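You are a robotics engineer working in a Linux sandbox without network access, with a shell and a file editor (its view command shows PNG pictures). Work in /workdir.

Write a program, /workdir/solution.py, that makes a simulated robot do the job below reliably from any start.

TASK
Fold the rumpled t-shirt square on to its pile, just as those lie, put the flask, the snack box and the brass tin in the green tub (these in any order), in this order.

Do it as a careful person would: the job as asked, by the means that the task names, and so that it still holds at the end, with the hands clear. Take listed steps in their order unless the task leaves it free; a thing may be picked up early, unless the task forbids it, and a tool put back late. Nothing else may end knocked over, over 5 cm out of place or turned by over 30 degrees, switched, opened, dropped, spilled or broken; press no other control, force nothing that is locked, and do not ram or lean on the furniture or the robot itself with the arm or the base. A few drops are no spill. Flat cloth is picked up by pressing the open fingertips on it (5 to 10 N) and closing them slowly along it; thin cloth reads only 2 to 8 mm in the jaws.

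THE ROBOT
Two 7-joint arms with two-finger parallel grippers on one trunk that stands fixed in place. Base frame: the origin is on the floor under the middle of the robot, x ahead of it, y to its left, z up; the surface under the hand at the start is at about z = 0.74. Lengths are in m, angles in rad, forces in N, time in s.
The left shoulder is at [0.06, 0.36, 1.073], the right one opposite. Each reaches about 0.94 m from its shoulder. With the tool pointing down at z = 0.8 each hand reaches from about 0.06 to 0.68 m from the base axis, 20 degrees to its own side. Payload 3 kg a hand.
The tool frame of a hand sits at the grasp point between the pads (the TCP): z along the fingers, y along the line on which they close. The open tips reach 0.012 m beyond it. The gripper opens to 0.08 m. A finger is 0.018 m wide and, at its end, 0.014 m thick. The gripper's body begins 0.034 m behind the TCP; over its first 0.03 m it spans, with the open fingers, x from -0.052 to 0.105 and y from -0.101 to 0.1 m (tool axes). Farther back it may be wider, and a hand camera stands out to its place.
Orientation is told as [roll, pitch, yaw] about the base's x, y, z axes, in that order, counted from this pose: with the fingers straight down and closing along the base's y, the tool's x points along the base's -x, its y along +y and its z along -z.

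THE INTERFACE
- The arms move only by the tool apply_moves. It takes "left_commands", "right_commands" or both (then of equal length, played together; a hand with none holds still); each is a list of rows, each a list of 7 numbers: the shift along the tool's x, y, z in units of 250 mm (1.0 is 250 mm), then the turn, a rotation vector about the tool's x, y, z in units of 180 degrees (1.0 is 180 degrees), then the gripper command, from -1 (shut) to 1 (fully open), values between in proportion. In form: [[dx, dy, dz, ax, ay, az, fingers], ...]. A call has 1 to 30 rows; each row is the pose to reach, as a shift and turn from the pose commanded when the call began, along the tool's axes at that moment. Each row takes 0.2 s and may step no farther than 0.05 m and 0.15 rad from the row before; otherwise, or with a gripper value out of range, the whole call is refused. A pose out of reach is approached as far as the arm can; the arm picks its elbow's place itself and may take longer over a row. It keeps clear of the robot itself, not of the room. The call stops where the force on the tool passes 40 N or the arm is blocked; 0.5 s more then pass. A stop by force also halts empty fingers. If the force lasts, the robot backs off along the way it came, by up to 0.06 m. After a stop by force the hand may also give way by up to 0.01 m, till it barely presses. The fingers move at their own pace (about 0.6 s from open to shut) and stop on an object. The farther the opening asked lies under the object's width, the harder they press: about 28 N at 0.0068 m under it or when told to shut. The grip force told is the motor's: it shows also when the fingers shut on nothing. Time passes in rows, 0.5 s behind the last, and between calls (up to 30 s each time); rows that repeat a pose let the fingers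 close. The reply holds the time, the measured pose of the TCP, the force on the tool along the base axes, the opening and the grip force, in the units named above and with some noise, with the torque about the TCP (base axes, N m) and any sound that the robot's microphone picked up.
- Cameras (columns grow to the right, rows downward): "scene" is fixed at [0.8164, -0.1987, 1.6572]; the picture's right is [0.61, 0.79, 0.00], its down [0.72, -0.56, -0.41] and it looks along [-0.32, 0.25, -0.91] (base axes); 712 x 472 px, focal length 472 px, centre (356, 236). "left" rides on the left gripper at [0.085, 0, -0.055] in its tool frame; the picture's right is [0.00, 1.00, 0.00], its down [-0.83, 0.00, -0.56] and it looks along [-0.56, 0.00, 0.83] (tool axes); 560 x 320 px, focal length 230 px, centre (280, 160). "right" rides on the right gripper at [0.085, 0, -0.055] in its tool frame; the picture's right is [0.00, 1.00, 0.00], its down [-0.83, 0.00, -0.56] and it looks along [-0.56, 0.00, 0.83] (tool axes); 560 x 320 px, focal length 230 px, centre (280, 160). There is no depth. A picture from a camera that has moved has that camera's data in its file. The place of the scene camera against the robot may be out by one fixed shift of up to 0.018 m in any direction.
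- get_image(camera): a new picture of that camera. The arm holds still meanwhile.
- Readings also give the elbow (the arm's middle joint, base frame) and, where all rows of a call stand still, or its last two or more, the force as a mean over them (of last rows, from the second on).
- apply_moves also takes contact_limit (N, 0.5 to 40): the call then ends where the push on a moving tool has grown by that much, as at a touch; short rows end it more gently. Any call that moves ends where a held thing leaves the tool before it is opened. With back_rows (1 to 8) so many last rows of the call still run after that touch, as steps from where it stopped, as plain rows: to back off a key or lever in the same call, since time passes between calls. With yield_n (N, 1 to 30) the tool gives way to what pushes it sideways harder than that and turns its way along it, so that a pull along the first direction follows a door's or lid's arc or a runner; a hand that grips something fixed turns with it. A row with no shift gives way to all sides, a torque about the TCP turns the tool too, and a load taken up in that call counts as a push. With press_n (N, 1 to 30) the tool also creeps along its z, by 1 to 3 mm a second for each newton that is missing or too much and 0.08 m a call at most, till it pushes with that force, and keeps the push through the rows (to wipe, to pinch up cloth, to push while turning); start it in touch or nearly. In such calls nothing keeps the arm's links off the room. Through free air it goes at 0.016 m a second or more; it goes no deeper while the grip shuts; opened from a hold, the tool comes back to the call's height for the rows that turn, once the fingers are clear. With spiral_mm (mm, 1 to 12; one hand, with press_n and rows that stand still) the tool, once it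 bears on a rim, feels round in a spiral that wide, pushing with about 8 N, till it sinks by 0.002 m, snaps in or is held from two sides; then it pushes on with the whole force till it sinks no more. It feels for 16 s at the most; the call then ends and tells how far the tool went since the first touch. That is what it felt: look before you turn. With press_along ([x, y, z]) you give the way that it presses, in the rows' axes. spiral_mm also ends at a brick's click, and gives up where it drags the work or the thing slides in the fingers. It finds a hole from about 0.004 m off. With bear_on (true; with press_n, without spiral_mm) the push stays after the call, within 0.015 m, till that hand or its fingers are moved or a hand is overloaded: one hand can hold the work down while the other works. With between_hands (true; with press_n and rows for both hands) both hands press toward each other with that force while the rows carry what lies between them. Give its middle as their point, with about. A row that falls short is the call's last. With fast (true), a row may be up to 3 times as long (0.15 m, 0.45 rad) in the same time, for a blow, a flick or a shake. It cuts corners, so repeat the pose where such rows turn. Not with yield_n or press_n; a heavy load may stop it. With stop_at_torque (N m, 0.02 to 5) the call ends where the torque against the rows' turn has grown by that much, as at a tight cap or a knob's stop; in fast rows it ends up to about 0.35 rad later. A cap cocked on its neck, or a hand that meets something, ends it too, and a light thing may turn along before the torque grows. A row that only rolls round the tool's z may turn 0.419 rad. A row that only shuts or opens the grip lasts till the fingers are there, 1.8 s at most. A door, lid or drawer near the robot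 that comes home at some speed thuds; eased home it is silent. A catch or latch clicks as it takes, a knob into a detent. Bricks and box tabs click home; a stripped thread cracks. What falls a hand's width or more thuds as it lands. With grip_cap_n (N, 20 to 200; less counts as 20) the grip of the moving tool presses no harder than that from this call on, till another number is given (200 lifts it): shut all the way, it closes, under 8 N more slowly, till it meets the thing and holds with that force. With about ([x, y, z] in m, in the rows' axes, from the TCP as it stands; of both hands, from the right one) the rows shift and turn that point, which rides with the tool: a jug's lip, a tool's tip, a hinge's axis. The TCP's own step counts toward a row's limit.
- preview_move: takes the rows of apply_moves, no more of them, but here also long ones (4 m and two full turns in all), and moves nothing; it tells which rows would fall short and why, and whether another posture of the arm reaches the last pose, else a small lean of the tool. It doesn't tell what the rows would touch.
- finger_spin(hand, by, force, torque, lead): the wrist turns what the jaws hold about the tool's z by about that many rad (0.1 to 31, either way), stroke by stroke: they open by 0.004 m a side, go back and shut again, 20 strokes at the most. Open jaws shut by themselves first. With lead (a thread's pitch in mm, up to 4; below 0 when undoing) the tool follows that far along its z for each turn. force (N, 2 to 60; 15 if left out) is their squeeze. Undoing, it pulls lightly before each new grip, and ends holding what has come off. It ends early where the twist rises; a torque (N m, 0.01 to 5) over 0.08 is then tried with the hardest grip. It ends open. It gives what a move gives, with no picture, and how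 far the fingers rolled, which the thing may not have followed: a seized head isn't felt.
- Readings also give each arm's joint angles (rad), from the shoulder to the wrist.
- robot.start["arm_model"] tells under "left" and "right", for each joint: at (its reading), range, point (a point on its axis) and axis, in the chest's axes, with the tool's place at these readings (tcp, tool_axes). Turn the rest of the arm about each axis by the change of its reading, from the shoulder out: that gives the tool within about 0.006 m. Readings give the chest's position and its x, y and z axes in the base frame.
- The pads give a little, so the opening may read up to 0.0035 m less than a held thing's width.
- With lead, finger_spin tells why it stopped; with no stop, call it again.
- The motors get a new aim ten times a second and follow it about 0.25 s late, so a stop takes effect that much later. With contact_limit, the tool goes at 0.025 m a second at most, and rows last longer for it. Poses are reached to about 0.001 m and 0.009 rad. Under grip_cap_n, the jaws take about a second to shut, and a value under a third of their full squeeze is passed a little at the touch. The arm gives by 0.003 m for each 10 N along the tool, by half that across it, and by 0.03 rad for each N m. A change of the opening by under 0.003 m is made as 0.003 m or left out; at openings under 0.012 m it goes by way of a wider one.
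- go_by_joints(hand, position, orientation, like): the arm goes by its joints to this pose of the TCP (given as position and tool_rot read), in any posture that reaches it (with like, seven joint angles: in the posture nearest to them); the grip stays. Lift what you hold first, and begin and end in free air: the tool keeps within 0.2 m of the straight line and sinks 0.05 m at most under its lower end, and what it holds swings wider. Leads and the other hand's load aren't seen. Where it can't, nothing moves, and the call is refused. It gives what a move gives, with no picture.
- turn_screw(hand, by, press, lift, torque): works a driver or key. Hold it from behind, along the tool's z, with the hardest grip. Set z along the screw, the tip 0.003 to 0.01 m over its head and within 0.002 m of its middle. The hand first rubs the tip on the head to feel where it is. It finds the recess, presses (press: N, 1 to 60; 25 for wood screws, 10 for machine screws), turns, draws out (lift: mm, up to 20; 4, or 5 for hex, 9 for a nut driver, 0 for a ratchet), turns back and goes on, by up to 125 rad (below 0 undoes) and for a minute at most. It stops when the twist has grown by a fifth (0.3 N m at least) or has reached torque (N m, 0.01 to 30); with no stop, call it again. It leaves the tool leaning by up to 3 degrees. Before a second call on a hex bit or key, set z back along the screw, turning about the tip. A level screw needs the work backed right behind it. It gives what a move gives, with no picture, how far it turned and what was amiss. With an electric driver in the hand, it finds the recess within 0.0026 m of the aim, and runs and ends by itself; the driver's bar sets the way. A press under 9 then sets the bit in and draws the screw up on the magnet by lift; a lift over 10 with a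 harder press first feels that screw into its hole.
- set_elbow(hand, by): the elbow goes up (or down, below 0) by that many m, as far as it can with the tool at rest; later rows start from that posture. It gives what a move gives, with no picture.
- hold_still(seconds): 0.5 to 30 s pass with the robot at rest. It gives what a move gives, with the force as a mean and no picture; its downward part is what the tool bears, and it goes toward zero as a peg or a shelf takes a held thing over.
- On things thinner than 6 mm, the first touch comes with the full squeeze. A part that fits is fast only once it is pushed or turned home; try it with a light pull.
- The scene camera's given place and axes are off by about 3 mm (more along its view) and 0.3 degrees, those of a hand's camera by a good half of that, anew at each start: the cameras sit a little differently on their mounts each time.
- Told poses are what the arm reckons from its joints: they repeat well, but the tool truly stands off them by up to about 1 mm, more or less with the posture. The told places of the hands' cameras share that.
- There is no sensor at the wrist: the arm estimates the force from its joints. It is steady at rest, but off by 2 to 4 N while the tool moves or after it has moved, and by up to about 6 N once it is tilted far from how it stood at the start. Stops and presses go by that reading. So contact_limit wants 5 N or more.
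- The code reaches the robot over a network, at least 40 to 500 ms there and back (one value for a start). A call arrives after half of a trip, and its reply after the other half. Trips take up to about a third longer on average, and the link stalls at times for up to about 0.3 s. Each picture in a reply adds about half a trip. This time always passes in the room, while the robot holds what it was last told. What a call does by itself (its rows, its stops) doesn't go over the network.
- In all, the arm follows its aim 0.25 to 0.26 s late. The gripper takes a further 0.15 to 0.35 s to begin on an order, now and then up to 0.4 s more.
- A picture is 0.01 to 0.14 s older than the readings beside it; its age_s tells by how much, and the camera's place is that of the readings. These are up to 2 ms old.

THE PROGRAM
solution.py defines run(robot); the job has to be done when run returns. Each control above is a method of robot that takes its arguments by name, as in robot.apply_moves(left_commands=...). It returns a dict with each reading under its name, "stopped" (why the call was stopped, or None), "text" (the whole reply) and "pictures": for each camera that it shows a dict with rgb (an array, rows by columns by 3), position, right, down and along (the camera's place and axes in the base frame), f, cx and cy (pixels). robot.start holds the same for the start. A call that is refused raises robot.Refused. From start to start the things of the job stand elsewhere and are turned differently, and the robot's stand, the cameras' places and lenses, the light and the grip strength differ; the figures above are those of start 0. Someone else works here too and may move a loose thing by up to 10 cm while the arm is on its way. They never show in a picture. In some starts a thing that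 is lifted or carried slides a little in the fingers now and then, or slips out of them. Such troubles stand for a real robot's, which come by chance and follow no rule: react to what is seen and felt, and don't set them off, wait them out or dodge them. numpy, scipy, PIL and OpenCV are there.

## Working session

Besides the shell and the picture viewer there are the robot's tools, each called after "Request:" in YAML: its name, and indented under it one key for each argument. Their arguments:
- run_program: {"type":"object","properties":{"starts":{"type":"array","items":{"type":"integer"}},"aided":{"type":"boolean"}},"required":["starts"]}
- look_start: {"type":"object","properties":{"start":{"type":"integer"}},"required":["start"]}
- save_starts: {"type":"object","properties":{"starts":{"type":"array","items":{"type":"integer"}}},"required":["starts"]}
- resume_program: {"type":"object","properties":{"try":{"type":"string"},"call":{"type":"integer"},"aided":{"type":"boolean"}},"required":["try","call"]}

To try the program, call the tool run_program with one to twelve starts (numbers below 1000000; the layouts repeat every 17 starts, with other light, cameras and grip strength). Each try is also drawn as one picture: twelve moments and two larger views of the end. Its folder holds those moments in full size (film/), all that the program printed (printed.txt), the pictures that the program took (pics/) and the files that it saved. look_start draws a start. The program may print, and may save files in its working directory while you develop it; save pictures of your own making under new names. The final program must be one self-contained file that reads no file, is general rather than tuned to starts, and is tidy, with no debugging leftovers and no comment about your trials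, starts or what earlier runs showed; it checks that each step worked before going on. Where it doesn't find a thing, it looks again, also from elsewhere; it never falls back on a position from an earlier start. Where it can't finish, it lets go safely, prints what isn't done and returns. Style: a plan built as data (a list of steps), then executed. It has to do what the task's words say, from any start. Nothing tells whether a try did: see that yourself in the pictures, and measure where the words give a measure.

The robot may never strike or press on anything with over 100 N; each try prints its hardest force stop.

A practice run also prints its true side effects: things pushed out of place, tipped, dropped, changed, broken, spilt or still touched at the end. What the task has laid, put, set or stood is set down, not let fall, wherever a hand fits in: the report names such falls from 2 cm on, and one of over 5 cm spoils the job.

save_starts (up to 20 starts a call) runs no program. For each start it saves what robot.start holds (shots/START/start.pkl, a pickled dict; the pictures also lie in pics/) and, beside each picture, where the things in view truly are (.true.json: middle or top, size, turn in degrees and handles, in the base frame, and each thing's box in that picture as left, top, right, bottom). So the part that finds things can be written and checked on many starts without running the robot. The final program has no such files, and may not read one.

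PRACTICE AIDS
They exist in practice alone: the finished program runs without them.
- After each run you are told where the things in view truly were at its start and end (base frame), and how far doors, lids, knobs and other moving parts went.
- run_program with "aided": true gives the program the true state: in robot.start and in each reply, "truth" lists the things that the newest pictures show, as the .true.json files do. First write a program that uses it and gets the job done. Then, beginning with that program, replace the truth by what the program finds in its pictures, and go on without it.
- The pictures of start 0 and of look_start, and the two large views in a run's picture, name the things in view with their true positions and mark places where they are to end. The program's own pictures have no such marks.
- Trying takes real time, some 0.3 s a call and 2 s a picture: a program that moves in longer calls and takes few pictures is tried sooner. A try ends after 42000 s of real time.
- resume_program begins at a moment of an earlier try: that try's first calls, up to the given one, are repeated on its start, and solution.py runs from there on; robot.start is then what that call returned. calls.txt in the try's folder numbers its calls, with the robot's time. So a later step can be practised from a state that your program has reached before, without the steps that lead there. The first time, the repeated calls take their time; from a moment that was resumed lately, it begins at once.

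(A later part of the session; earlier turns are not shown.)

```bash
cd /workdir; cat src/1_arms.py
```

```text
"""Fold a rumpled t-shirt on to its pile, then put a flask, a snack box and a tin in a tub."""
import itertools
from collections import namedtuple

import cv2
import numpy as np
from scipy import ndimage
from scipy.spatial.transform import Rotation

TABLE = 0.74
HANDS = ("left", "right")
SIDE = {"left": 1, "right": -1}
QUARTER = np.pi / 2
WIDE_OPEN = 0.08


class Trouble(Exception):
    """A step did not work out."""


def unit(angle):
    return np.array([np.cos(angle), np.sin(angle)])


def bearing(vector):
    return np.arctan2(vector[1], vector[0])


def wrap(angle, period=2 * np.pi):
    return (angle + period / 2) % period - period / 2


def length(vectors):
    return np.linalg.norm(vectors, axis=-1)


def spun(vectors, angle):
    return np.asarray(vectors) @ np.array([unit(angle), unit(angle + QUARTER)])


class Box(namedtuple("Box", "centre heading sides")):
    """A rectangle on the table. Its first side runs along the heading."""

    def gap(self, xy):
        """Distance of points from the rectangle, below zero inside it."""
        over = np.abs(spun(xy - self.centre, -self.heading)) - np.asarray(self.sides) / 2
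        return length(np.maximum(over, 0)) + np.minimum(over.max(axis=-1), 0)

    def rim(self, margin=0.0):
        """The corners and the middles of the sides, in order."""
        ring = np.array([[1, 1], [0, 1], [-1, 1], [-1, 0], [-1, -1], [0, -1], [1, -1], [1, 0]])
        return self.centre + spun(ring * (np.asarray(self.sides) / 2 + margin), self.heading)


# ---------------------------------------------------------------------------------------------
# Poses and kinematics. A "way" is [x, y, z, yaw, tilt x, tilt y, opening]: the tool points down,
# is turned by yaw and is then tipped so that the fingers point along the tilt vector.
# ---------------------------------------------------------------------------------------------

FINGERS_DOWN = np.diag([-1.0, 1.0, -1.0])
CAMERA_ON_TOOL = np.array([0.085, 0.0, -0.055])
HAND_CORNERS = np.array([[x, y, -0.034] for x in (-0.035, 0.035) for y in (-0.101, 0.101)]
                        + [[-0.052, 0, -0.034], [0.105, 0.02, -0.034], [0.105, -0.02, -0.034]])
HAND_BALLS = np.array([[0, y, -0.074, 0.04] for y in (-0.068, -0.034, 0, 0.034, 0.068)]
                      + [[0, y, -0.003, 0.015] for y in (-0.042, 0.042)]
                      + [[0.085, 0, -0.055, 0.028], [0, 0, -0.125, 0.05], [0, 0, -0.18, 0.052],
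                         [0, 0, -0.24, 0.052], [0.06, 0, -0.13, 0.03]])
# share of the way from the elbow to the wrist, offset along the wrist's axis, radius
ARM_BALLS = np.array([[0, 0, 0.07], [0.25, 0, 0.06], [0.45, 0.02, 0.055], [0.65, 0.07, 0.035],
                      [0.82, 0.08, 0.04], [1, 0.075, 0.055], [1, 0, 0.05]])
BALL_RADII = np.r_[HAND_BALLS[:, 3], ARM_BALLS[:, 2], 0.075]


def way(xy, z, yaw=0.0, tilt=(0.0, 0.0), opening=WIDE_OPEN):
    return np.array([xy[0], xy[1], z, yaw, tilt[0], tilt[1], opening], float)


def axes_of(ways):
    """The tool's axes, as the columns of a matrix, for each way."""
    flat = np.reshape(ways, (-1, 7))
    zero = np.zeros(len(flat))
    tilt = Rotation.from_rotvec(np.c_[flat[:, 5], -flat[:, 4], zero])
    yaw = Rotation.from_rotvec(np.c_[zero, zero, flat[:, 3]])
    return ((tilt * yaw).as_matrix() @ FINGERS_DOWN).reshape(np.shape(ways)[:-1] + (3, 3))


def way_of(position, axes, like):
    """The way of a measured pose, with the opening of `like` and the yaw nearest to its yaw."""
    fingers = axes[:, 2]
    tilt = fingers[:2] * np.arccos(np.clip(-fingers[2], -1, 1)) / max(length(fingers[:2]), 1e-9)
    level = Rotation.from_rotvec([-tilt[1], tilt[0], 0]).as_matrix() @ axes
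    yaw = like[3] + wrap(bearing(-level[:2, 0]) - like[3])
    return way(position, position[2], yaw, tilt, like[6])


def tips_at(xy, height, yaw, tilt, opening):
    """Ways that have the fingertips over xy, their lowest corner that high over the table."""
    poses = np.zeros(np.shape(height) + (7,))
    poses[..., :2], poses[..., 2], poses[..., 3], poses[..., 4:6] = xy, TABLE + height, yaw, tilt
    poses[..., 6] = opening
    axes = axes_of(poses)
    poses[..., :3] -= 0.012 * axes[..., 2]
    poses[..., 2] += np.abs(axes[..., 2, :2]) @ [0.009, opening / 2 + 0.014]
    return poses


def subdivided(paths, step, turn):
    """Paths of equally many ways, filled in alike so that no step is too long. First ways go."""
    filled = {hand: [] for hand in paths}
    for k in range(1, next(iter(paths.values())).shape[-2]):
        gaps = {hand: path[..., k, :] - path[..., k - 1, :] for hand, path in paths.items()}
        need = max(max(length(gap[..., :3]).max() / step, length(gap[..., 3:6]).max() / turn)
                   for gap in gaps.values())
        count = max(1, int(np.ceil(need - 1e-6)))
        for hand, path in paths.items():
            for i in range(count):
                point = path[..., k, :] - gaps[hand] * (count - 1 - i) / count
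                point[..., 6] = path[..., k, 6]
                filled[hand].append(point)
    return {hand: np.stack(points, axis=-2) for hand, points in filled.items()}


class Arm:
    """Kinematics of one arm, for many postures at once."""

    def __init__(self, model, chest):
        self.rest = np.array(model["at"])
        self.low, self.high = np.array(model["range"]).T
        self.points = np.array(model["point"]) + chest
        self.axes = np.array(model["axis"])
        self.tcp = np.array(model["tcp"]) + chest
        self.tool = np.array(model["tool_axes"]).T
        self.shoulder = self.points[0]

    def forward(self, joints):
        """Joint points, joint axes, TCP and tool axes."""
        count = len(joints)
        spins = Rotation.from_rotvec(((joints - self.rest)[..., None] * self.axes).reshape(-1, 3))
        spins = spins.as_matrix().reshape(count, 7, 3, 3)
        turn, shift = np.tile(np.eye(3), (count, 1, 1)), np.zeros((count, 3))
        points, axes = np.empty((2, count, 7, 3))
        for k in range(7):
            points[:, k] = turn @ self.points[k] + shift
            axes[:, k] = turn @ self.axes[k]
            turn = turn @ spins[:, k]
            shift = points[:, k] - turn @ self.points[k]
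        return points, axes, turn @ self.tcp + shift, turn @ self.tool

    def follow(self, joints, ways, rounds=2):
        """The postures that the least joint motion leads to, and what they miss the ways by."""
        goal = axes_of(ways)
        for done in range(rounds + 1):
            points, axes, tcp, tool = self.forward(joints)
            twist = Rotation.from_matrix(goal @ tool.transpose(0, 2, 1)).as_rotvec()
            error = np.c_[ways[:, :3] - tcp, 0.3 * twist]
            if done == rounds:
                return joints, length(error)
            columns = np.concatenate([np.cross(axes, tcp[:, None] - points), 0.3 * axes], axis=2)
            square = columns.transpose(0, 2, 1) @ columns + 2e-5 * np.eye(6)
            change = (columns @ np.linalg.solve(square, error[..., None]))[..., 0]
            change /= np.maximum(1, np.abs(change).max(axis=1, keepdims=True) / 0.5)
            joints = np.clip(joints + change, self.low, self.high)

    def posture(self, ways, swivel):
        """Postures at the ways with the elbow up, and swung aside by `swivel`."""
        azimuth = np.arctan2(ways[:, 1] - self.shoulder[1], ways[:, 0] - self.shoulder[0])
        sense = np.sign(self.axes[0, 2])
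        joints = np.tile([0.0, 0.15, 0.0, 2.05, 0.0, 0.95, 0.0], (len(ways), 1))
        joints[:, 0], joints[:, 2] = sense * azimuth - swivel, swivel
        joints[:, 6] = np.clip(sense * (azimuth - ways[:, 3]), self.low[6], self.high[6])
        return self.follow(joints, ways, rounds=8)[0]

    def balls(self, joints):
        """Centres of the balls that stand for the arm, and the hand's lowest corners."""
        points, axes, tcp, tool = self.forward(joints)
        elbow, wrist = points[:, 3:4], points[:, 5:6]
        inward = -np.sign(self.shoulder[1]) * axes[:, 5:6]
        forearm = elbow + ARM_BALLS[:, :1] * (wrist - elbow) + ARM_BALLS[:, 1:2] * inward
        hand = tcp[:, None] + HAND_BALLS[:, :3] @ tool.transpose(0, 2, 1)
        corners = tcp[:, None] + HAND_CORNERS @ tool.transpose(0, 2, 1)
        return np.concatenate([hand, forearm, (self.shoulder + elbow) / 2], axis=1), corners

    def rehearse(self, joints, paths, obstacles, wall):
        """For each path: a cost of strain and of nearness to the room, and the balls' track.

        Strain counts little once the hand has opened for the last time.
        """
        cost, track = np.zeros(len(joints)), []
        last_held = max(np.flatnonzero(paths[0, :, 6] == 0), default=paths.shape[1])
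        for k in range(paths.shape[1]):
            before = joints
            joints, miss = self.follow(joints, paths[:, k])
            balls, corners = self.balls(joints)
            margin = np.minimum(joints - self.low, self.high - joints).min(axis=1)
            strain = (np.maximum(0, miss - 0.001) / 0.0005 + np.maximum(0, 0.25 - margin) / 0.03
                      + np.maximum(0, 0.95 - joints[:, 3]) / 0.05
                      + np.maximum(0, np.abs(joints - before).max(axis=1) - 0.45) / 0.1)
            room = np.min([corners[..., 2].min(axis=1) - TABLE,
                           (balls[:, 8:, 2] - BALL_RADII[8:]).min(axis=1) - TABLE,
                           wall - (balls[..., 0] + BALL_RADII).max(axis=1)], axis=0)
            for box, top in obstacles:
                for points, radii in ((balls, BALL_RADII), (corners, 0.0)):
                    aside = np.maximum(box.gap(points[..., :2]), 0)
                    gap = np.hypot(aside, np.maximum(points[..., 2] - top, 0)) - radii
                    room = np.minimum(room, gap.min(axis=1))
            weight = 0.15 if k > last_held + 3 else 1.0
            cost = np.maximum(cost, weight * strain + np.maximum(0, 0.008 - room) / 0.0008)
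            track.append(balls)
        return cost, np.stack(track, axis=1)

    def reach_tilt(self, ways):
        """The tilt to add, away from the shoulder or toward it, that keeps the wrist in range."""
        flat = ways.reshape(-1, 7)
        out = flat[:, :2] - self.shoulder[:2]
        span = length(out)[:, None]
        out = out / span
        extra = np.linspace(-0.6, 1.2, 91)
        lean = (flat[:, 4:6] * out).sum(axis=1)[:, None] + extra
        ahead = span - 0.207 * np.sin(lean) - 0.088 * np.cos(lean)
        above = flat[:, 2:3] - self.shoulder[2] + 0.207 * np.cos(lean) - 0.088 * np.sin(lean)
        excess = np.maximum(0, np.hypot(ahead, above) - 0.685) + np.maximum(0, 0.27 - ahead)
        best = extra[np.argmin(100 * excess + np.abs(extra), axis=1)]
        return (best[:, None] * out).reshape(ways.shape[:-1] + (2,))


# ---------------------------------------------------------------------------------------------
# The robot: moves that are rehearsed on the model first, and pictures.
# ---------------------------------------------------------------------------------------------

HOME = {"left": np.array([0.50, 0.34, 1.03]), "right": np.array([0.50, -0.34, 1.03])}
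SWIVELS = (0.0, -0.7, 0.7)
SWINGS = (0.0, 0.75)
TOO_COSTLY = 10.0
VIEWING_RINGS = ((0.25, 0.95), (0.33, 0.8), (0.41, 0.69), (0.48, 0.58))

Option = namedtuple("Option", "legs cost")
# postures: a working arm's joints at its home; for an idle arm, how far it is swung out
Choice = namedtuple("Choice", "legs postures cost")


def usable_yaws(hand, yaw, period):
    """The yaws, alike but for whole periods, that the hand's wrist can take at its home."""
    yaws = yaw + period * np.arange(-24, 25)
    return yaws[(-SIDE[hand] * yaws > -1.9) & (-SIDE[hand] * yaws < 3.65)]


class Rig:
    """Moves the hands along ways. Between jobs each hand waits at its home."""

    def __init__(self, robot):
        self.robot = robot
        self.reading = robot.start
        chest = np.array(robot.start["chest position"])
        self.arms = {hand: Arm(robot.start["arm_model"][hand], chest) for hand in HANDS}
        self.aim = {hand: way((0, 0), 0, opening=self.width(hand)) for hand in HANDS}
        self.swung = dict.fromkeys(HANDS, 0.0)
        self.obstacles = {}
        self.wall = np.inf
        for hand in HANDS:
            self.aim[hand] = self.measured(hand)

    def width(self, hand):
        return self.reading[hand + "_width"]

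    def force(self, hand):
        return np.array(self.reading[hand + "_wrist_force"])

    def joints(self, hand):
        return np.array(self.reading[hand + "_joint angles"])

    def measured(self, hand):
        axes = Rotation.from_euler("xyz", self.reading[hand + "_tool_rot"]).as_matrix() @ FINGERS_DOWN
        return way_of(np.array(self.reading[hand + "_position"]), axes, self.aim[hand])

    def picture(self, camera):
        return self.robot.get_image(camera=camera)["pictures"][camera]

    def move(self, paths, step=0.045, **options):
        """Play the hands' ways together. Tells whether the moves ran to their end."""
        paths = {hand: np.vstack([self.aim[hand], path]) for hand, path in paths.items()}
        rows = subdivided(paths, step, 0.135)
        for first in range(0, len(next(iter(rows.values()))), 30):
            parts = {hand: ways[first:first + 30] for hand, ways in rows.items()}
            commands = {hand + "_commands": self.commands(hand, ways) for hand, ways in parts.items()}
            self.reading = self.robot.apply_moves(**commands, **options)
            ended = bool(self.reading["stopped"])
            for hand, ways in parts.items():
                self.aim[hand] = ways[-1].copy()
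                miss = self.measured(hand) - ways[-1]
                ended |= bool(length(miss[:3]) > 0.012 or length(miss[3:6]) > 0.1)
            if ended:
                for hand in parts:
                    self.aim[hand] = self.measured(hand)
                return False
        return True

    def commands(self, hand, ways):
        axes = axes_of(self.aim[hand])
        shifts = (ways[:, :3] - self.aim[hand][:3]) @ axes / 0.25
        turns = Rotation.from_matrix(axes.T @ axes_of(ways)).as_rotvec() / np.pi
        return np.c_[shifts, turns, np.clip(ways[:, 6] / 0.04 - 1, -1, 1)].tolist()

    def changed(self, hand, shift=(0, 0, 0), opening=None):
        """The hand's present way, shifted or with another opening."""
        pose = self.aim[hand].copy()
        pose[:3] += shift
        pose[6] = pose[6] if opening is None else opening
        return pose

    def raised(self, hand, pose):
        """Ways that lead from a pose up and over to the hand's home."""
        up, home = pose.copy(), pose.copy()
        out = pose[..., :2] - self.arms[hand].shoulder[:2]
        up[..., :2] += out * np.maximum(0, 0.38 / length(out) - 1)[..., None]
        up[..., 2] = np.maximum(pose[..., 2], HOME[hand][2] - 0.06)
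        up[..., 4:6] += self.arms[hand].reach_tilt(up)
        home[..., :3], home[..., 4:6] = HOME[hand], 0
        return np.stack([up, home], axis=-2)

    def waiting(self, hand, swing=0.0):
        """The hand's way at its home, or swung outward from there about the shoulder."""
        shoulder, swing = self.arms[hand].shoulder[:2], swing * SIDE[hand]
        return way(shoulder + spun(HOME[hand][:2] - shoulder, swing), HOME[hand][2],
                   self.aim[hand][3] + swing - self.swung[hand] * SIDE[hand], opening=self.aim[hand][6])

    def swing_out(self, hand, swing):
        if swing != self.swung[hand]:
            self.move({hand: [self.waiting(hand, part) for part in np.linspace(self.swung[hand], swing, 4)[1:]]})
            self.swung[hand] = swing

    def go_home(self, hands=HANDS):
        away = [hand for hand in hands
                if not self.swung[hand] and length(self.aim[hand][:3] - HOME[hand]) > 0.01]
        if away and not self.move({hand: self.raised(hand, self.aim[hand]) for hand in away}):
            for hand in away:
                apart = self.aim[hand][:3] - self.aim[HANDS[hand == "left"]][:3]
                self.move({hand: [self.changed(hand, 0.06 * apart / length(apart))]})
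            for hand in away:
                self.move({hand: self.raised(hand, self.aim[hand])})

    def ranked(self, hand, options, ways, obstacles):
        """The hand's best options, each as cost, legs, first posture and the track of its balls."""
        arm = self.arms[hand]
        index, swivel = (grid.ravel() for grid in np.meshgrid(np.arange(len(options)), SWIVELS))
        joints = arm.posture(ways[index, 0], swivel)
        cost, track = arm.rehearse(joints, ways[index, 1:], obstacles, self.wall)
        cost += np.array([option.cost for option in options])[index] + 0.3 * np.abs(swivel)
        return [(cost[k], options[index[k]].legs, joints[k], track[k]) for k in np.argsort(cost)[:60]]

    def choose(self, options, ignore=()):
        """Of each hand's options, the legs and first posture that strain least and keep clear."""
        obstacles = [shape for name, shape in self.obstacles.items() if name not in ignore]
        paths = {}
        for hand, listed in options.items():
            ways = np.array([np.vstack(option.legs) for option in listed])
            way_in = self.raised(hand, ways[:, 0])[:, [1, 1, 0]]
            paths[hand] = np.concatenate([way_in, ways, self.raised(hand, ways[:, -1])], axis=1)
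        ranks = {hand: self.ranked(hand, options[hand], ways, obstacles)
                 for hand, ways in subdivided(paths, 0.06, 0.3).items()}
        for hand in set(HANDS) - set(options):
            arm = self.arms[hand]
            ranks[hand] = [(0.3 * abs(swing - self.swung[hand]), None, swing,
                            arm.balls(arm.posture(self.waiting(hand, swing)[None], 0))[0]) for swing in SWINGS]
        least, best = np.inf, None
        for left, right in itertools.product(ranks["left"], ranks["right"]):
            if left[0] + right[0] < least:
                gaps = length(left[3][:, :, None] - right[3][:, None]) - BALL_RADII - BALL_RADII[:, None]
                cost = left[0] + right[0] + max(0, 0.05 - gaps.min()) / 0.0035
                if cost < least:
                    least, best = cost, dict(zip(HANDS, (left, right)))
        return Choice({hand: best[hand][1] for hand in options}, {hand: best[hand][2] for hand in HANDS}, least)

    def begin(self, choice):
        """Bring both hands home, an idle one out of the way, and start on the choice."""
        if choice.cost > TOO_COSTLY:
            raise Trouble("no safe way for the arms")
        self.go_home()
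        for hand in HANDS:
            self.swing_out(hand, 0.0 if hand in choice.legs else choice.postures[hand])
        self.enter(choice)

    def enter(self, choice):
        """Take up the chosen postures at home, and go to the first way of the first leg."""
        paths = {}
        for hand, legs in choice.legs.items():
            up, home = self.raised(hand, legs[0][0])
            self.take_posture(hand, home, choice.postures[hand])
            paths[hand] = [up, legs[0][0]]
        if not self.move(paths):
            raise Trouble("an arm was stopped on its way")

    def take_posture(self, hand, home, joints):
        if np.abs(joints - self.joints(hand))[:6].max() < 0.15:
            self.move({hand: [np.r_[home[:6], self.aim[hand][6]]]})
            return
        try:
            self.reading = self.robot.go_by_joints(hand=hand, position=home[:3].tolist(),
                                                   orientation=[0.0, 0.0, float(wrap(home[3]))],
                                                   like=joints.tolist())
        except self.robot.Refused as refusal:
            raise Trouble(f"the {hand} arm could not take up its posture") from refusal
        self.aim[hand] = np.r_[home[:6], self.aim[hand][6]]
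        if length(self.measured(hand)[:3] - home[:3]) > 0.012:
            self.aim[hand] = self.measured(hand)
            raise Trouble(f"the {hand} arm was stopped on its way")

    def play(self, choice, leg, **options):
        return self.move({hand: legs[leg] for hand, legs in choice.legs.items()}, **options)

    def look_down(self, spots, height, hands=HANDS, period=np.pi):
        """Pictures of the spots from above, by the hand that gets there best."""
        choices = []
        for hand in hands:
            out = np.array(spots) - self.arms[hand].shoulder[:2]
            span = length(out)[:, None]
            options = []
            for yaw, ring in itertools.product(usable_yaws(hand, 0.0, period), VIEWING_RINGS):
                aside = out / span * (span - np.clip(span, *ring))
                ways = np.array([way(xy - shift, TABLE + height, yaw, shift / height - 0.43 * unit(yaw))
                                 for xy, shift in zip(spots, aside)])
                ways[:, :3] -= axes_of(ways) @ CAMERA_ON_TOOL
                options.append(Option([pose[None] for pose in ways],
                                      abs(yaw - self.aim[hand][3]) / 4 + 6 * length(aside).max() / height))
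            choices.append(self.choose({hand: options}))
        choice = min(choices, key=lambda option: option.cost)
        hand, = choice.legs
        self.begin(choice)
        pictures = [self.picture(hand)]
        for leg in range(1, len(spots)):
            self.play(choice, leg)
            pictures.append(self.picture(hand))
        return pictures
```

```bash
cd /workdir; cat src/2_sight.py src/3_shirt.py
```

```text
# ---------------------------------------------------------------------------------------------
# Finding the table and the rigid things.
# ---------------------------------------------------------------------------------------------

COLOURS = {"yellow": (27, 60, 0.48), "green": (95, 160, 0.3), "red": (-12, 21, 0.52),
           "blue": (211, 240, 0.47), "table": (172, 228, 0.1)}
ROWS_ABOVE_FINGERS = 210
TABLE_DEPTH = 0.72

# patch: length and width of the coloured top; coloured: how far down the colour reaches
Kind = namedtuple("Kind", "colour patch coloured sides height")
KINDS = {"tub": Kind("green", (0.20, 0.17), 0.05, (0.20, 0.17), 0.05),
         "flask": Kind("blue", (0.034, 0.034), 0.02, (0.05, 0.05), 0.135),
         "snack box": Kind("red", (0.088, 0.053), 0.0, (0.088, 0.053), 0.036),
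         "brass tin": Kind("yellow", (0.048, 0.047), 0.04, (0.054, 0.054), 0.044),
         "pile": Kind("yellow", (0.216, 0.178), 0.03, (0.229, 0.189), 0.042)}


def colour_mask(picture, colour):
    low, high, saturation = COLOURS[colour]
    smooth = cv2.GaussianBlur(np.ascontiguousarray(picture["rgb"]), (0, 0), 0.7)
    hsv = cv2.cvtColor(smooth, cv2.COLOR_RGB2HSV_FULL)
    hue = (hsv[..., 0] * (360 / 256) - low) % 360
    return (hue <= high - low) & (hsv[..., 1] > 255 * saturation) & (hsv[..., 2] > 14)


def on_plane(picture, pixels, z):
    """Where the pixels' rays meet a level plane."""
    across = (pixels[:, :1] + 0.5 - picture["cx"]) / picture["f"]
    below = (pixels[:, 1:] + 0.5 - picture["cy"]) / picture["f"]
    rays = across * picture["right"] + below * picture["down"] + np.array(picture["along"])
    eye = np.array(picture["position"])
    return eye[:2] + rays[:, :2] * (z - eye[2]) / np.minimum(rays[:, 2:], -1e-3)


def in_picture(picture, xy, z):
    """Column and row at which the points show."""
    rays = np.concatenate([xy, np.full(xy.shape[:-1] + (1,), z)], axis=-1) - picture["position"]
    scale = picture["f"] / np.maximum(rays @ picture["along"], 1e-3)
    return (picture["cx"] - 0.5 + scale * (rays @ picture["right"]),
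            picture["cy"] - 0.5 + scale * (rays @ picture["down"]))


def whole_blobs(picture, colour, rows=ROWS_ABOVE_FINGERS):
    """Outlines of the patches of a colour that the picture's edges do not cut."""
    mask = colour_mask(picture, colour)[:rows].astype(np.uint8)
    mask = cv2.morphologyEx(mask, cv2.MORPH_OPEN, np.ones((3, 3), np.uint8))
    mask = cv2.morphologyEx(mask, cv2.MORPH_CLOSE, np.ones((3, 3), np.uint8))
    outlines = cv2.findContours(mask, cv2.RETR_EXTERNAL, cv2.CHAIN_APPROX_NONE)[0]
    return [outline[:, 0] for outline in outlines if len(outline) > 16 and outline.min() > 0
            and (outline[:, 0].max(axis=0) < np.array(mask.shape[::-1]) - 1).all()]


def top_face(picture, outline, top, depth):
    """The least rectangle round the top of an upright thing whose outline includes its sides."""
    eye = np.array(picture["position"])
    angles = np.arange(720) * np.pi / 360
    reach = ((on_plane(picture, outline, top) - eye[:2]) @ unit(angles)).max(axis=0)
    reach = np.where(reach > 0, reach, reach * (1 + depth / (eye[2] - top))).reshape(4, -1)
    sides = reach[:2] + reach[2:]
    k = np.argmin(sides.prod(axis=0))
    shift = (reach[:2, k] - reach[2:, k]) / 2
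    centre = eye[:2] + shift[0] * unit(angles[k]) + shift[1] * unit(angles[k] + QUARTER)
    heading = angles[k] + QUARTER * (sides[1, k] > sides[0, k])
    return Box(centre, wrap(heading, np.pi), np.sort(sides[:, k])[::-1])


def find_thing(pictures, name, floor=TABLE, rows=ROWS_ABOVE_FINGERS):
    """The best match for a rigid thing in the pictures, or None."""
    kind, matches = KINDS[name], []
    top = floor + kind.height
    for picture in pictures:
        eye = np.array(picture["position"])
        for outline in whole_blobs(picture, kind.colour, rows):
            box = top_face(picture, outline, top, kind.coloured)
            error = np.abs(box.sides / kind.patch - 1).max()
            slant = length(box.centre - eye[:2]) / (eye[2] - top)
            if name == "pile":
                area = cv2.contourArea(on_plane(picture, outline, top).astype(np.float32))
                error += 3 * max(0, 0.92 - area / box.sides.prod())
            if error < (0.2 if name == "pile" else 0.45) and slant < 1.5:
                matches.append((error + 0.3 * slant, len(matches), box._replace(sides=kind.sides)))
    return min(matches)[2] if matches else None


class Map:
    """The table as seen from straight above, put together from pictures."""

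    def __init__(self, pictures, low, high, cell, z=TABLE + 0.003):
        self.low, self.cell = np.array(low, float), cell
        self.shape = tuple(np.round((np.array(high) - low) / cell).astype(int))
        self.points = self.low + cell * np.stack(np.indices(self.shape), axis=-1)
        self.seen = np.zeros(self.shape, bool)
        self.views = []
        nearest = np.full(self.shape, np.inf)
        for picture in pictures:
            u, v = in_picture(picture, self.points, z)
            distance = length(self.points - picture["position"][:2])
            better = (distance < nearest) & (v > 0) & (v < ROWS_ABOVE_FINGERS) \
                & (u > 0) & (u < picture["rgb"].shape[1] - 1)
            nearest[better] = distance[better]
            self.seen |= better
            self.views.append((picture, u.astype(np.float32), v.astype(np.float32), better))

    def layer(self, values_of):
        layer = np.zeros(self.shape, np.float32)
        for picture, u, v, where in self.views:
            layer[where] = cv2.remap(values_of(picture).astype(np.float32), u, v, cv2.INTER_LINEAR)[where]
        return layer

    def coloured(self, colour):
        return self.layer(lambda picture: colour_mask(picture, colour)) > 0.5

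    def cells(self, xy):
        return (np.asarray(xy) - self.low) / self.cell

    def sample(self, layer, xy):
        return ndimage.map_coordinates(layer.astype(np.float32), self.cells(xy).T, order=1)

    def filled(self, polygon):
        image = np.zeros(self.shape, np.uint8)
        if len(polygon) > 2:
            corners = np.round(16 * self.cells(polygon)[:, ::-1]).astype(np.int32)
            cv2.fillPoly(image, [corners], 1, shift=4)
        return image.view(bool)


def find_table(pictures):
    """The table's low and high corner, from its near, left and right edges."""
    plan = Map(pictures, (0.1, -1.3), (0.9, 0.8), 0.005, TABLE)
    labels, _ = ndimage.label(ndimage.binary_opening(plan.coloured("table"), iterations=3))
    top = (labels > 0) & (np.bincount(labels.ravel())[labels] * plan.cell ** 2 > 0.03)
    if not top.any():
        return None
    near = np.percentile(top.argmax(axis=0)[top.any(axis=0)], 30)
    rows = top[top.any(axis=1)]
    right = np.percentile(rows.argmax(axis=1), 30)
    left = top.shape[1] - 1 - np.percentile(rows[:, ::-1].argmax(axis=1), 30)
    low, high = plan.low + plan.cell * np.array([[near, right], [near, left]])
    return low, high + [TABLE_DEPTH, 0]


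# ---------------------------------------------------------------------------------------------
# Seeing the shirt. Its pattern is given as (across, down) from the middle of the neck's edge.
# ---------------------------------------------------------------------------------------------

def both_halves(half):
    return np.vstack([half, np.array(half)[::-1] * [-1, 1]])


HALF_WIDTH, LENGTH = 0.156, 0.41
CREASE = 0.212
SIDE_FOLD = 0.093
FLAT = both_halves([[0, 0], [0.048, -0.01], [HALF_WIDTH, 0.04], [HALF_WIDTH, LENGTH]])
DOUBLED = both_halves([[0, 0], [0.048, -0.01], [0.1, 0.014], [HALF_WIDTH, 0.014], [HALF_WIDTH, CREASE]])
ROOM_FOR_SLEEVES = both_halves([[0.13, 0.02], [0.27, 0.05], [0.22, 0.19]])
FRONT_SEAM = np.c_[0.058 * np.sin(np.linspace(-1.25, 1.25, 31)),
                   0.076 * np.cos(np.linspace(-1.25, 1.25, 31)) ** 0.9 - 0.022]
SEAM_CONTRAST = 0.025


class Lie(namedtuple("Lie", "neck heading")):
    """Where the pattern lies. The heading points from the neck to the hem."""

    def place(self, points):
        return self.neck + spun(points, self.heading - QUARTER)


def brightness(picture):
    rgb = picture["rgb"].astype(np.float32)
    return np.log(cv2.GaussianBlur(rgb[..., 0] + rgb[..., 1], (0, 0), 0.6) + 1)


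class Sight:
    """What the cameras show of the shirt on the table."""

    def __init__(self, pictures, low, high, leave_out):
        plan = Map(pictures, low, high, 0.004)
        points = plan.points[self.largest(plan, leave_out)]
        if len(points):
            low, high = np.maximum(low, points.min(axis=0) - 0.1), np.minimum(high, points.max(axis=0) + 0.1)
        self.plan = Map(pictures, low, high, 0.002)
        self.cloth = self.largest(self.plan, leave_out)
        self.points = self.plan.points[self.cloth]
        self.area = len(self.points) * self.plan.cell ** 2
        self.whole = self.area > 0.012 and not (ndimage.binary_dilation(self.cloth) & ~self.plan.seen).any()

    @staticmethod
    def largest(plan, leave_out):
        cloth = plan.coloured("yellow")
        for polygon in leave_out:
            cloth &= ~plan.filled(polygon)
        cloth = np.pad(ndimage.binary_opening(cloth), 1, mode="edge")
        labels, count = ndimage.label(ndimage.binary_closing(cloth)[1:-1, 1:-1])
        if not count:
            return labels > 0
        return ndimage.binary_fill_holes(labels == np.argmax(np.bincount(labels[labels > 0])))

    def outline(self):
        found = cv2.findContours(self.cloth.astype(np.uint8), cv2.RETR_EXTERNAL, cv2.CHAIN_APPROX_NONE)[0]
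        return self.plan.low + self.plan.cell * max(found, key=len)[:, 0, ::-1]

    def extent(self):
        """The least rectangle round the cloth."""
        centre, sides, degrees = cv2.minAreaRect(self.outline().astype(np.float32))
        return Box(np.array(centre), np.radians(degrees), sides)

    def match(self, lie, body):
        """How well the cloth agrees with the body of the pattern, however the sleeves lie."""
        wanted = self.plan.filled(lie.place(body))
        stray = self.cloth & ~wanted & ~self.plan.filled(lie.place(ROOM_FOR_SLEEVES))
        cells = 1.015 * cv2.contourArea(body.astype(np.float32)) / self.plan.cell ** 2
        return np.count_nonzero(wanted & self.cloth) / (cells + np.count_nonzero(stray))

    def fit(self, body):
        """The lie in which the body matches the cloth best, and that match."""
        def lie_of(values):
            return Lie(values[:2] - body[:, 1].max() / 2 * unit(values[2]), values[2])

        def rated(values):
            return self.match(lie_of(values), body), values

        steps = np.vstack([np.diag([1, 1, 5]), -np.diag([1, 1, 5])])
        fits = [rated(np.r_[self.points.mean(axis=0), heading]) for heading in np.arange(16) * np.pi / 8]
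        for keep, size in ((8, 0.016), (6, 0.008), (4, 0.004), (2, 0.002), (1, 0.001)):
            fits = sorted(fits, key=lambda entry: -entry[0])[:keep]
            for k, _ in itertools.product(range(keep), range(5)):
                trials = [rated(fits[k][1] + size * step) for step in steps]
                fits[k] = max([fits[k]] + trials, key=lambda entry: entry[0])
        return lie_of(fits[0][1]), fits[0][0]

    def foothold(self, target, closing, across=0.016, strict=0.0):
        """The point nearest to the target at which both fingertips stand on the cloth.

        Shifts along the line on which the fingers close count `strict` times more.
        """
        corners = Box(np.zeros(2), closing, (0.044, across)).rim() / self.plan.cell
        kernel = cv2.fillPoly(np.zeros((41, 41), np.uint8), [np.int32(np.round(corners[:, ::-1] + 20))], 1)
        room = self.plan.points[cv2.erode(self.cloth.astype(np.uint8), kernel, borderValue=0) > 0]
        if not len(room):
            raise Trouble("no cloth to pinch")
        return room[np.argmin(length(room - target) + strict * np.abs((room - target) @ unit(closing)))]

    def tips(self, bluntest=np.pi):
        """Corners that stick out of the outline, the sharpest first, with their directions."""
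        hull = cv2.convexHull(self.outline().astype(np.float32))[:, 0].astype(float)
        rated = []
        for point in hull:
            around = self.points[length(self.points - point) < 0.07]
            angle = 2 * len(around) * (self.plan.cell / 0.07) ** 2
            rated.append((angle, point, bearing(point - around.mean(axis=0))))
        tips = []
        for angle, point, direction in sorted(rated, key=lambda entry: entry[0]):
            if angle < bluntest and all(length(point - other) > 0.05 for other, _ in tips):
                tips.append((point, direction))
        return tips

    def seamed_outline(self):
        """The outline, the way into the cloth all along it, and how clearly a seam runs beside it."""
        outline = ndimage.gaussian_filter1d(self.outline(), 3, axis=0, mode="wrap")
        inward = spun(np.roll(outline, -4, axis=0) - np.roll(outline, 4, axis=0), QUARTER)
        inward /= np.maximum(length(inward), 1e-9)[:, None]
        inward *= np.sign(self.plan.sample(self.cloth, outline + 0.008 * inward).mean() - 0.5)
        shade = self.plan.layer(brightness)
        shades = np.array([self.plan.sample(shade, outline + depth * inward) for depth in np.arange(2, 24) / 1000])
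        shades = ndimage.uniform_filter1d(shades, 13, axis=1, mode="wrap")
        return outline, inward, (np.minimum(shades[:-8], shades[8:]) - shades[4:-4]).max(axis=0)

    def cuffs(self):
        """Middles and directions of the short edges that have a seam, the likeliest cuff first."""
        outline, inward, seam = self.seamed_outline()
        seam = ndimage.uniform_filter1d(np.clip(seam, 0, 2.5 * SEAM_CONTRAST), 23, mode="wrap")
        inward = ndimage.uniform_filter1d(inward, 17, axis=0, mode="wrap")
        rated = []
        for k in np.flatnonzero((seam > SEAM_CONTRAST) & (seam == ndimage.maximum_filter1d(seam, 41, mode="wrap"))):
            direction, ring = bearing(-inward[k]), np.roll(outline, -k, axis=0)
            astray = np.abs((ring - ring[0]) @ unit(direction)) > 0.01
            ends = ring[[astray.argmax(), -1 - astray[::-1].argmax()]]
            middle = ends.mean(axis=0) + 0.01 * unit(direction)
            if 0.04 < length(ends[0] - ends[1]) < 0.135:
                rated.append((seam[k] * length(middle - self.points.mean(axis=0)) ** 2, middle, direction))
        return [entry[1:] for entry in sorted(rated, key=lambda entry: -entry[0])]

    def hem(self):
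        """The corners at the ends of the long straight edge that has a seam, or None."""
        outline, _, seam = self.seamed_outline()
        seam = seam > SEAM_CONTRAST
        best, corners = 0.45, None
        for first, last in itertools.permutations([np.argmin(length(outline - tip)) for tip, _ in self.tips(2.5)], 2):
            stretch = np.arange(first, last + len(outline) * (last < first)) % len(outline)
            chord = outline[last] - outline[first]
            bulge = np.abs((outline[stretch] - outline[first]) @ unit(bearing(chord) + QUARTER)).max(initial=0)
            score = seam[stretch].sum() / max(1, len(stretch)) - 5 * abs(length(chord) - 1.96 * HALF_WIDTH) - 5 * bulge
            if score > best:
                best, corners = score, outline[[first, last]]
        return corners


def find_collar(picture, lie, z, search=0.027):
    """Look for the deep seam of the collar's front: its contrast, and the neck's place by it."""
    shade = np.where(colour_mask(picture, "yellow"), brightness(picture), np.nan)
    normals = spun(np.gradient(FRONT_SEAM, axis=0), QUARTER)
    normals *= 0.004 / length(normals)[:, None]
    offsets = np.arange(-search, search + 1e-6, 0.0015)
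    necks = lie.neck + np.array(list(itertools.product(offsets, offsets)))
    best = (0.0, lie.neck)
    for turn, stretch in itertools.product(np.linspace(-0.3, 0.3, 5), (0.8, 0.87, 0.94, 1.0)):
        lines = np.stack([FRONT_SEAM, FRONT_SEAM + normals, FRONT_SEAM - normals]) * [stretch, 1]
        u, v = in_picture(picture, Lie(necks[:, None, None], lie.heading + turn).place(lines), z)
        values = ndimage.map_coordinates(shade, [v, u], order=1, cval=np.nan)
        contrast = np.nan_to_num(np.minimum(values[:, 1], values[:, 2]) - values[:, 0], nan=-0.03)
        score = np.clip(contrast, -0.03, 0.08).mean(axis=1)
        if score.max() > best[0]:
            best = (score.max(), necks[score.argmax()])
    return best


def hanging_sleeve(pictures, top):
    """The sharpest of the lowest tips of cloth that hangs from a point, from three outlines."""
    masks = [ndimage.binary_opening(colour_mask(picture, "yellow")) for picture in pictures]
    grid = 0.003 * (np.stack(np.indices((101, 101)), axis=-1) - 50)
    xy = top[:2] + spun(grid, bearing(pictures[1]["along"]))
    underside = np.full(xy.shape[:2], top[2])
    for z in top[2] - np.arange(0.2, 0.56, 0.002):
        inside = np.ones(underside.shape, bool)
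        for picture, mask in zip(pictures, masks):
            u, v = in_picture(picture, xy[inside], z)
            inside[inside] = ndimage.map_coordinates(mask, [v, u], order=0)
        underside[inside] = z
    profile = underside.min(axis=0)
    tips = np.flatnonzero((profile == ndimage.minimum_filter1d(profile, 11))
                          & (profile < min(profile.min() + 0.04, top[2])))
    if not len(tips):
        return None
    k = max(tips, key=lambda k: np.minimum(profile[max(0, k - 10):k + 11] - profile[k], 0.04).mean())
    tip = (underside < profile[k] + 0.005) & (np.abs(np.arange(len(profile)) - k) < 4)
    return np.r_[xy[tip].mean(axis=0), profile[k]]
```

```bash
cd /workdir; cat src/4_things.py
```

```text
# ---------------------------------------------------------------------------------------------
# Handling the rigid things.
# ---------------------------------------------------------------------------------------------

# height: of the TCP over the thing's foot; width: between the pads; opening: on the way in
Grasp = namedtuple("Grasp", "height width opening")
GRASPS = {"tub": Grasp(0.028, 0.004, 0.04), "flask": Grasp(0.108, 0.05, 0.08),
          "snack box": Grasp(0.026, 0.053, 0.08), "brass tin": Grasp(0.028, 0.054, 0.08)}
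TUB_FLOOR = TABLE + 0.005
PLACES_IN_TUB = {"snack box": (-0.033, 0.024), "brass tin": (0.03, -0.042), "flask": (0.05, 0.035)}
SURVEY = {"right": [(x, -0.5) for x in (0.38, 0.52, 0.66, 0.80)],
          "left": [(x, 0.08) for x in (0.38, 0.52, 0.66, 0.80)]}
SMALL_THINGS = ("flask", "snack box", "brass tin")
PILE_STAND = np.array([0.565, -0.13])


class Bench:
    """The table with the rigid things on it."""

    def __init__(self, rig):
        self.rig = rig
        self.low = self.high = None
        self.things, self.homes, self.floors = {}, {}, {}
        self.overview, self.shirt = [], None
        self.chance = np.random.default_rng(0)

    def note(self, name, box, floor=TABLE):
        self.things[name], self.floors[name] = box, floor
        self.rig.obstacles[name] = (box, floor + KINDS[name].height)

    def all_but(self, *names):
        """The other things on the table, the shirt included, with the heights of their tops."""
        shapes = dict(self.rig.obstacles, **({"shirt": (self.shirt, TABLE + 0.075)} if self.shirt else {}))
        return [(name, *shape) for name, shape in shapes.items() if name not in names]

    def look_over(self, shift=0.0):
        return [picture for hand, spots in SURVEY.items()
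                for picture in self.rig.look_down(np.array(spots) + [0, shift], 0.5, [hand])]

    def survey(self):
        pictures = self.overview
        for shift in (0.0, 0.12, -0.12):
            pictures += self.look_over(shift)
            table = find_table(pictures)
            found = {name: find_thing(pictures, name) for name in KINDS}
            missing = [name for name, box in found.items() if box is None] + ["table"] * (table is None)
            if not missing:
                break
        else:
            raise Trouble("could not find: " + ", ".join(missing))
        self.low, self.high = table
        self.rig.wall = self.high[0] + 0.02
        for name, box in found.items():
            self.note(name, box)
        self.face_pile()

    def face_pile(self):
        """Let the pile's heading point to the end at which its collars lie."""
        pile, top = self.see("pile"), TABLE + KINDS["pile"].height
        picture, = self.rig.look_down([pile.centre], 0.42)
        headings = pile.heading + np.array([0, np.pi])
        contrasts = [find_collar(picture, Lie(pile.centre + 0.1 * unit(heading), heading + np.pi), top)[0]
                     for heading in headings]
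        self.note("pile", pile._replace(heading=wrap(headings[np.argmax(contrasts)])))

    def see(self, name):
        """Look at a thing from right above; if it is not there, all round that place."""
        floor, (last, heading, _) = self.floors[name], self.things[name]
        height = floor - TABLE + KINDS[name].height + (0.36 if name in ("tub", "pile") else 0.28)
        for _ in range(3):
            box = find_thing(self.rig.look_down([last], height, period=QUARTER), name, floor)
            if box is None:
                ring = last + np.array([[-0.14, 0], [0, 0], [0.14, 0]])
                box = find_thing(self.rig.look_down(ring, 0.5), name, floor)
            if box is None:
                box = find_thing(self.look_over(), name, floor)
            if box is None:
                raise Trouble(f"the {name} is not to be seen")
            box = box._replace(heading=heading + wrap(box.heading - heading, np.pi))
            self.note(name, box, floor)
            if length(box.centre - last) < 0.03:
                break
            last = box.centre
        return box

    def busy_areas(self):
        """Where the shirt is worked on, and where the pile is slid along."""
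        far = max(0.88, self.low[0] + 0.53)
        lane = self.pile_stand() - self.things["pile"].centre
        return [Box(np.array([(self.low[0] + far) / 2, 0.02]), 0.0, (far - self.low[0], 0.64)),
                Box(self.pile_stand() - lane / 2 - [0, 0.06], bearing(lane), (length(lane) + 0.34, 0.29))]

    def pile_stand(self):
        """Where both hands reach the pile."""
        return np.array([min(self.things["pile"].centre[0], PILE_STAND[0]), PILE_STAND[1]])

    def room_at(self, name, heading, centres, areas, ignore=()):
        """How much room a thing would have at each of the centres."""
        rim = Box(np.zeros(2), heading, KINDS[name].sides).rim()
        rims = centres[:, None] + np.vstack([rim, rim / 2, [0, 0]])
        room = np.min([area.gap(rims).min(axis=1) for area in areas], axis=0, initial=1.0)
        room -= 0.05 * (name == "flask")
        for other, box, _ in self.all_but(name, *ignore):
            spare = 0.07 if "flask" in (name, other) else 0.035
            room = np.minimum(room, box.gap(rims).min(axis=1) - spare)
        return room

    def free_spots(self, name, areas, ignore=(), both_hands=False):
        """Places on the table for a thing, the best first."""
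        axes = [np.arange(low, high, 0.015) for low, high in zip(self.low, self.high)]
        centres = np.array(list(itertools.product(*axes)))
        spans = np.array([length(centres - arm.shoulder[:2]) for arm in self.rig.arms.values()])
        span = (spans.max(axis=0) if both_hands else spans.min(axis=0)) - 0.07 * (name == "tub")
        effort = 0.3 * span if both_hands else 0.03 * length(centres - self.things[name].centre)
        spots = []
        first = self.homes.get(name, self.things[name]).heading
        for heading in first + wrap(np.array([0, QUARTER]) - first, np.pi) if name == "tub" else (first,):
            half = Box(np.zeros(2), heading, KINDS[name].sides).rim().max(axis=0)
            inset = half - 0.015 if name == "tub" else np.full(2, 0.05)
            fits = ((centres > self.low + inset) & (centres < self.high - inset - [0.05, 0])).all(axis=1)
            fits &= (span > 0.33) & (span < 0.85)
            room = self.room_at(name, heading, centres, areas, ignore)
            cost = effort + 0.9 * np.maximum(0, span - 0.76) - np.minimum(room, 0.05)
            spots += [(cost[k], Box(centres[k], heading, KINDS[name].sides))
                      for k in np.flatnonzero(fits & (room > -0.03))]
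        kept = []
        for _, box in sorted(spots, key=lambda spot: spot[0]):
            if len(kept) < 8 and all(length(box.centre - other.centre) > 0.06 for other in kept):
                kept.append(box)
        return kept

    def holds(self, name, hand):
        """Ways of gripping a thing: the place of the TCP from its middle, and the yaw."""
        box = self.things[name]
        if name == "tub":
            walls = [(box.heading + k * QUARTER, box.sides[k % 2] / 2 - 0.004) for k in range(4)]
            return [(out * unit(angle), yaw, 5 * (out - 0.08)) for angle, out in walls
                    for yaw in usable_yaws(hand, angle + QUARTER, np.pi)]
        yaws = usable_yaws(hand, box.heading, np.pi) if name == "snack box" else usable_yaws(hand, 0.0, 0.49)
        return [(np.zeros(2), yaw, 0.0) for yaw in yaws]

    def carry_heights(self, name, line):
        """How high the thing's foot has to be along a line, to pass over what is in the way."""
        radius = length(KINDS[name].sides) / 2 + 0.025
        heights = np.full(len(line), TABLE + 0.025)
        for _, box, top in self.all_but(name):
            heights = np.maximum(heights, np.where(box.gap(line) < radius, top + 0.025, 0))
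        return ndimage.maximum_filter1d(heights, 3, mode="nearest")

    def plan_carry(self, name, goal, floor, misses):
        """The best way of taking a thing to a goal. After misses, other ways get a chance."""
        box, grasp = self.things[name], GRASPS[name]
        in_tub = floor != TABLE
        period = 2 * np.pi if name == "tub" else np.pi if in_tub and name != "flask" else QUARTER
        share = np.linspace(0, 1, 2 + int(length(goal.centre - box.centre) / 0.04))
        line = box.centre + share[:, None] * (goal.centre - box.centre)
        heights = self.carry_heights(name, line) + grasp.height
        low, set_down = self.floors[name] + grasp.height, floor + grasp.height
        leans = ((0.0, 0.25, 0.5) if name == "tub" else (0.0, 0.15, -0.15) if in_tub and name != "flask"
                 else (0.0, 0.25, -0.2, 0.5, 0.75))
        hover = KINDS[name].height - grasp.height + 0.095
        choices = []
        for hand in HANDS:
            shoulder = self.rig.arms[hand].shoulder[:2]
            if max(length(xy - shoulder) for xy in (box.centre, goal.centre)) > 0.97:
                continue
            options = []
            for (offset, yaw, cost), lean in itertools.product(self.holds(name, hand), leans):
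                start = box.heading if name in ("tub", "snack box") else yaw
                turns = wrap(goal.heading - start, period) + period * np.arange(-2, 3)
                clear = 0.025 * lean * (name == "tub")
                for turn in turns[np.abs(turns) < 2.4]:
                    path = np.array([way(xy + spun(offset, part * turn), z + clear, yaw + part * turn,
                                         -lean * unit(yaw + part * turn), 0.0)
                                     for xy, z, part in zip(line, heights, share)])
                    take, put = path[0].copy(), path[-1].copy()
                    take[[2, 6]], put[2] = (low + clear, grasp.opening), set_down + clear
                    over, near, off = take.copy(), put.copy(), put.copy()
                    over[:3] -= hover * axes_of(take)[:, 2]
                    off[:3] -= hover * axes_of(put)[:, 2]
                    near[2] += 0.025
                    off[6] = grasp.width + 0.014
                    options.append(Option([over[None], take[None], np.vstack([path, near]), put[None], off[None]],
                                          cost + 2.5 * abs(lean) + 0.3 * abs(turn) + min(misses, 3) * self.chance.random()))
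            choices.append(self.rig.choose({hand: options}, (name, "tub") if in_tub else (name,)))
        return min(choices, key=lambda choice: choice.cost, default=Choice({}, {}, np.inf))

    def aim_again(self, name, hand, legs):
        """From right over a small thing, look once more and mend the legs. False if it has moved."""
        floor, planned = self.floors[name], self.things[name]
        box = find_thing([self.rig.picture(hand)], name, floor)
        if box is None:
            return False
        self.note(name, box, floor)
        turn = wrap(box.heading - planned.heading, np.pi) * (name == "snack box")
        if length(box.centre - planned.centre) > 0.015 or abs(turn) > 0.2:
            return False
        for pose in (legs[0][0], legs[1][0], legs[2][0]):
            pose[:2] += box.centre - planned.centre
            pose[3] += turn
        return self.rig.move({hand: legs[0]})

    def carry(self, name, choice, floor):
        """Take a thing up and set it down. Tells whether it stayed in the hand all the way."""
        rig, grasp = self.rig, GRASPS[name]
        (hand, legs), = choice.legs.items()
        rig.begin(choice)
        if name != "tub" and not self.aim_again(name, hand, legs):
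            return False
        held = rig.play(choice, 1, contact_limit=10)
        if held:
            rig.move({hand: [rig.changed(hand, opening=0.0)]}, grip_cap_n=20 if name == "snack box" else 200)
            held = abs(rig.width(hand) - grasp.width) < (0.0033 if name == "tub" else 0.007)
        if not held:
            rig.move({hand: [rig.changed(hand, opening=grasp.opening), legs[0][0]]}, grip_cap_n=200)
            return False
        box, take, set_down = self.things[name], legs[1][0], legs[3][0][2] - 0.002
        self.homes.setdefault(name, box)
        arrived = rig.play(choice, 2, step=0.03)
        turn = rig.aim[hand][3] - take[3]
        box = Box(rig.aim[hand][:2] + spun(box.centre - take[:2], turn), box.heading + turn, box.sides)
        if not arrived:
            set_down, floor = set_down + TABLE - floor, TABLE
        if rig.width(hand) > grasp.width / 3:
            rig.move({hand: [rig.changed(hand, (0, 0, set_down - rig.aim[hand][2]))]}, contact_limit=6)
        else:
            arrived = False
        opened = rig.changed(hand, opening=legs[4][0][6])
        rig.move({hand: [opened]})
        rig.move({hand: [np.r_[opened[:3] + legs[4][0][:3] - legs[3][0][:3], opened[3:]]]}, grip_cap_n=200)
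        self.note(name, box, floor)
        return arrived

    def bring(self, name, goals_of, floor=TABLE, tolerance=0.03):
        """Bring a thing to the first of its goals that can be reached, and see that it is there."""
        self.see(name)
        for misses in range(8):
            goal, choice = self.first_carry(name, goals_of(), floor, misses)
            if choice.cost > TOO_COSTLY * 0.7:
                goal, choice = self.first_carry(name, self.free_spots(name, [], both_hands=True), TABLE, misses)
                if choice.cost > TOO_COSTLY:
                    raise Trouble(f"no safe way to carry the {name}")
                self.carry(name, choice, TABLE)
                self.see(name)
                continue
            arrived = self.carry(name, choice, floor)
            if length(self.see(name).centre - goal.centre) < tolerance and arrived:
                return
        raise Trouble(f"the {name} did not get to its place")

    def first_carry(self, name, goals, floor, misses):
        """The first goal that a carry reaches with ease; else the one that it reaches best."""
        best = (None, Choice({}, {}, np.inf))
        for goal in goals:
            choice = self.plan_carry(name, goal, floor, misses)
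            if choice.cost < best[1].cost:
                best = (goal, choice)
            if choice.cost < TOO_COSTLY / 2:
                break
        return best

    def clear_room(self):
        """Set the tub and the small things aside, out of the way of the shirt and the pile."""
        areas = self.busy_areas()
        for_tub = [self.things["tub"]] + self.free_spots("tub", areas, SMALL_THINGS)[:1]
        kept_clear = areas + [box._replace(sides=np.add(box.sides, 0.07)) for box in for_tub]
        waiting = [name for name in SMALL_THINGS if self.room_at(
            name, self.things[name].heading, self.things[name].centre[None], kept_clear)[0] < 0.01] + ["tub"]
        for name in waiting * 2:
            if name not in waiting:
                continue
            try:
                if name == "tub":
                    self.bring(name, lambda: self.free_spots("tub", areas))
                else:
                    self.bring(name, lambda: self.free_spots(name, kept_clear))
                waiting.remove(name)
            except Trouble as trouble:
                print(trouble)
        if waiting:
            raise Trouble("still in the way: " + ", ".join(waiting))

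    def put_tub_back(self):
        home = self.homes.get("tub")
        if home is None:
            return
        if self.shirt and self.shirt.gap(home.rim()).min() < 0:
            raise Trouble("the shirt lies where the tub stood")
        self.bring("tub", lambda: [home], tolerance=0.015)

    def put_in_tub(self, name):
        def goals():
            tub = self.see("tub")
            return [Box(tub.centre + spun(PLACES_IN_TUB[name], tub.heading), tub.heading + QUARTER, KINDS[name].sides)]

        self.bring(name, goals, TUB_FLOOR)

    def fetch_pile(self):
        self.homes["pile"] = self.see("pile")
        self.slide_pile(self.pile_stand(), 0.035)

    def put_pile_back(self):
        if "pile" in self.homes:
            self.slide_pile(self.homes["pile"].centre, 0.025)

    def slide_pile(self, goal, tolerance):
        """Push the pile over the table with the two open fingertips of one hand."""
        pile = self.things["pile"]
        for _ in range(6):
            if length(goal - pile.centre) < tolerance:
                return
            shift, choice = self.plan_push(pile, goal)
            self.rig.begin(choice)
            if self.rig.play(choice, 1, contact_limit=10) and self.rig.play(choice, 2, step=0.007):
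                self.note("pile", pile._replace(centre=pile.centre + shift), self.floors["pile"])
                self.rig.play(choice, 3, step=0.02)
                self.rig.play(choice, 4)
            pile = self.see("pile")
        raise Trouble("the pile did not get to its place")

    def plan_push(self, pile, goal):
        """A square push on the side of the pile that faces away from the goal, and its shift."""
        error = goal - pile.centre
        side = int(np.round(wrap(bearing(error) - pile.heading) / QUARTER))
        normal = pile.heading + side * QUARTER
        course = unit(normal + np.clip(wrap(bearing(error) - normal), -0.3, 0.3))
        start = pile.centre - course * (pile.sides[side % 2] / 2 + 0.008)
        shift, back = course * (error @ course), -0.025 * course
        turn = np.clip(wrap(self.homes["pile"].heading - pile.heading), -0.15, 0.15)
        xy = start + np.array([back, back, 0.02 * course, shift, shift + back, shift + back])
        heights, turns = np.array([0.08, 0.009, 0.009, 0.009, 0.016, 0.08]), np.repeat([turn / 2, turn], 3)
        choices = []
        for hand in HANDS:
            options = []
            for yaw, lean in itertools.product(usable_yaws(hand, normal, np.pi), (0.25, 0.12, 0.02, 0.4)):
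                ways = tips_at(xy, heights, yaw + turns, lean * unit(normal + turns).T, WIDE_OPEN)
                camera_over_pile = np.cos(yaw - normal) < 0 and self.floors["pile"] > TABLE
                options.append(Option([ways[:1], ways[1:2], ways[2:3], ways[3:4], ways[4:]],
                                      8 * abs(lean - 0.25) + 4 * camera_over_pile))
            choices.append(self.rig.choose({hand: options}, ("pile",)))
        return shift, min(choices, key=lambda choice: choice.cost)
```

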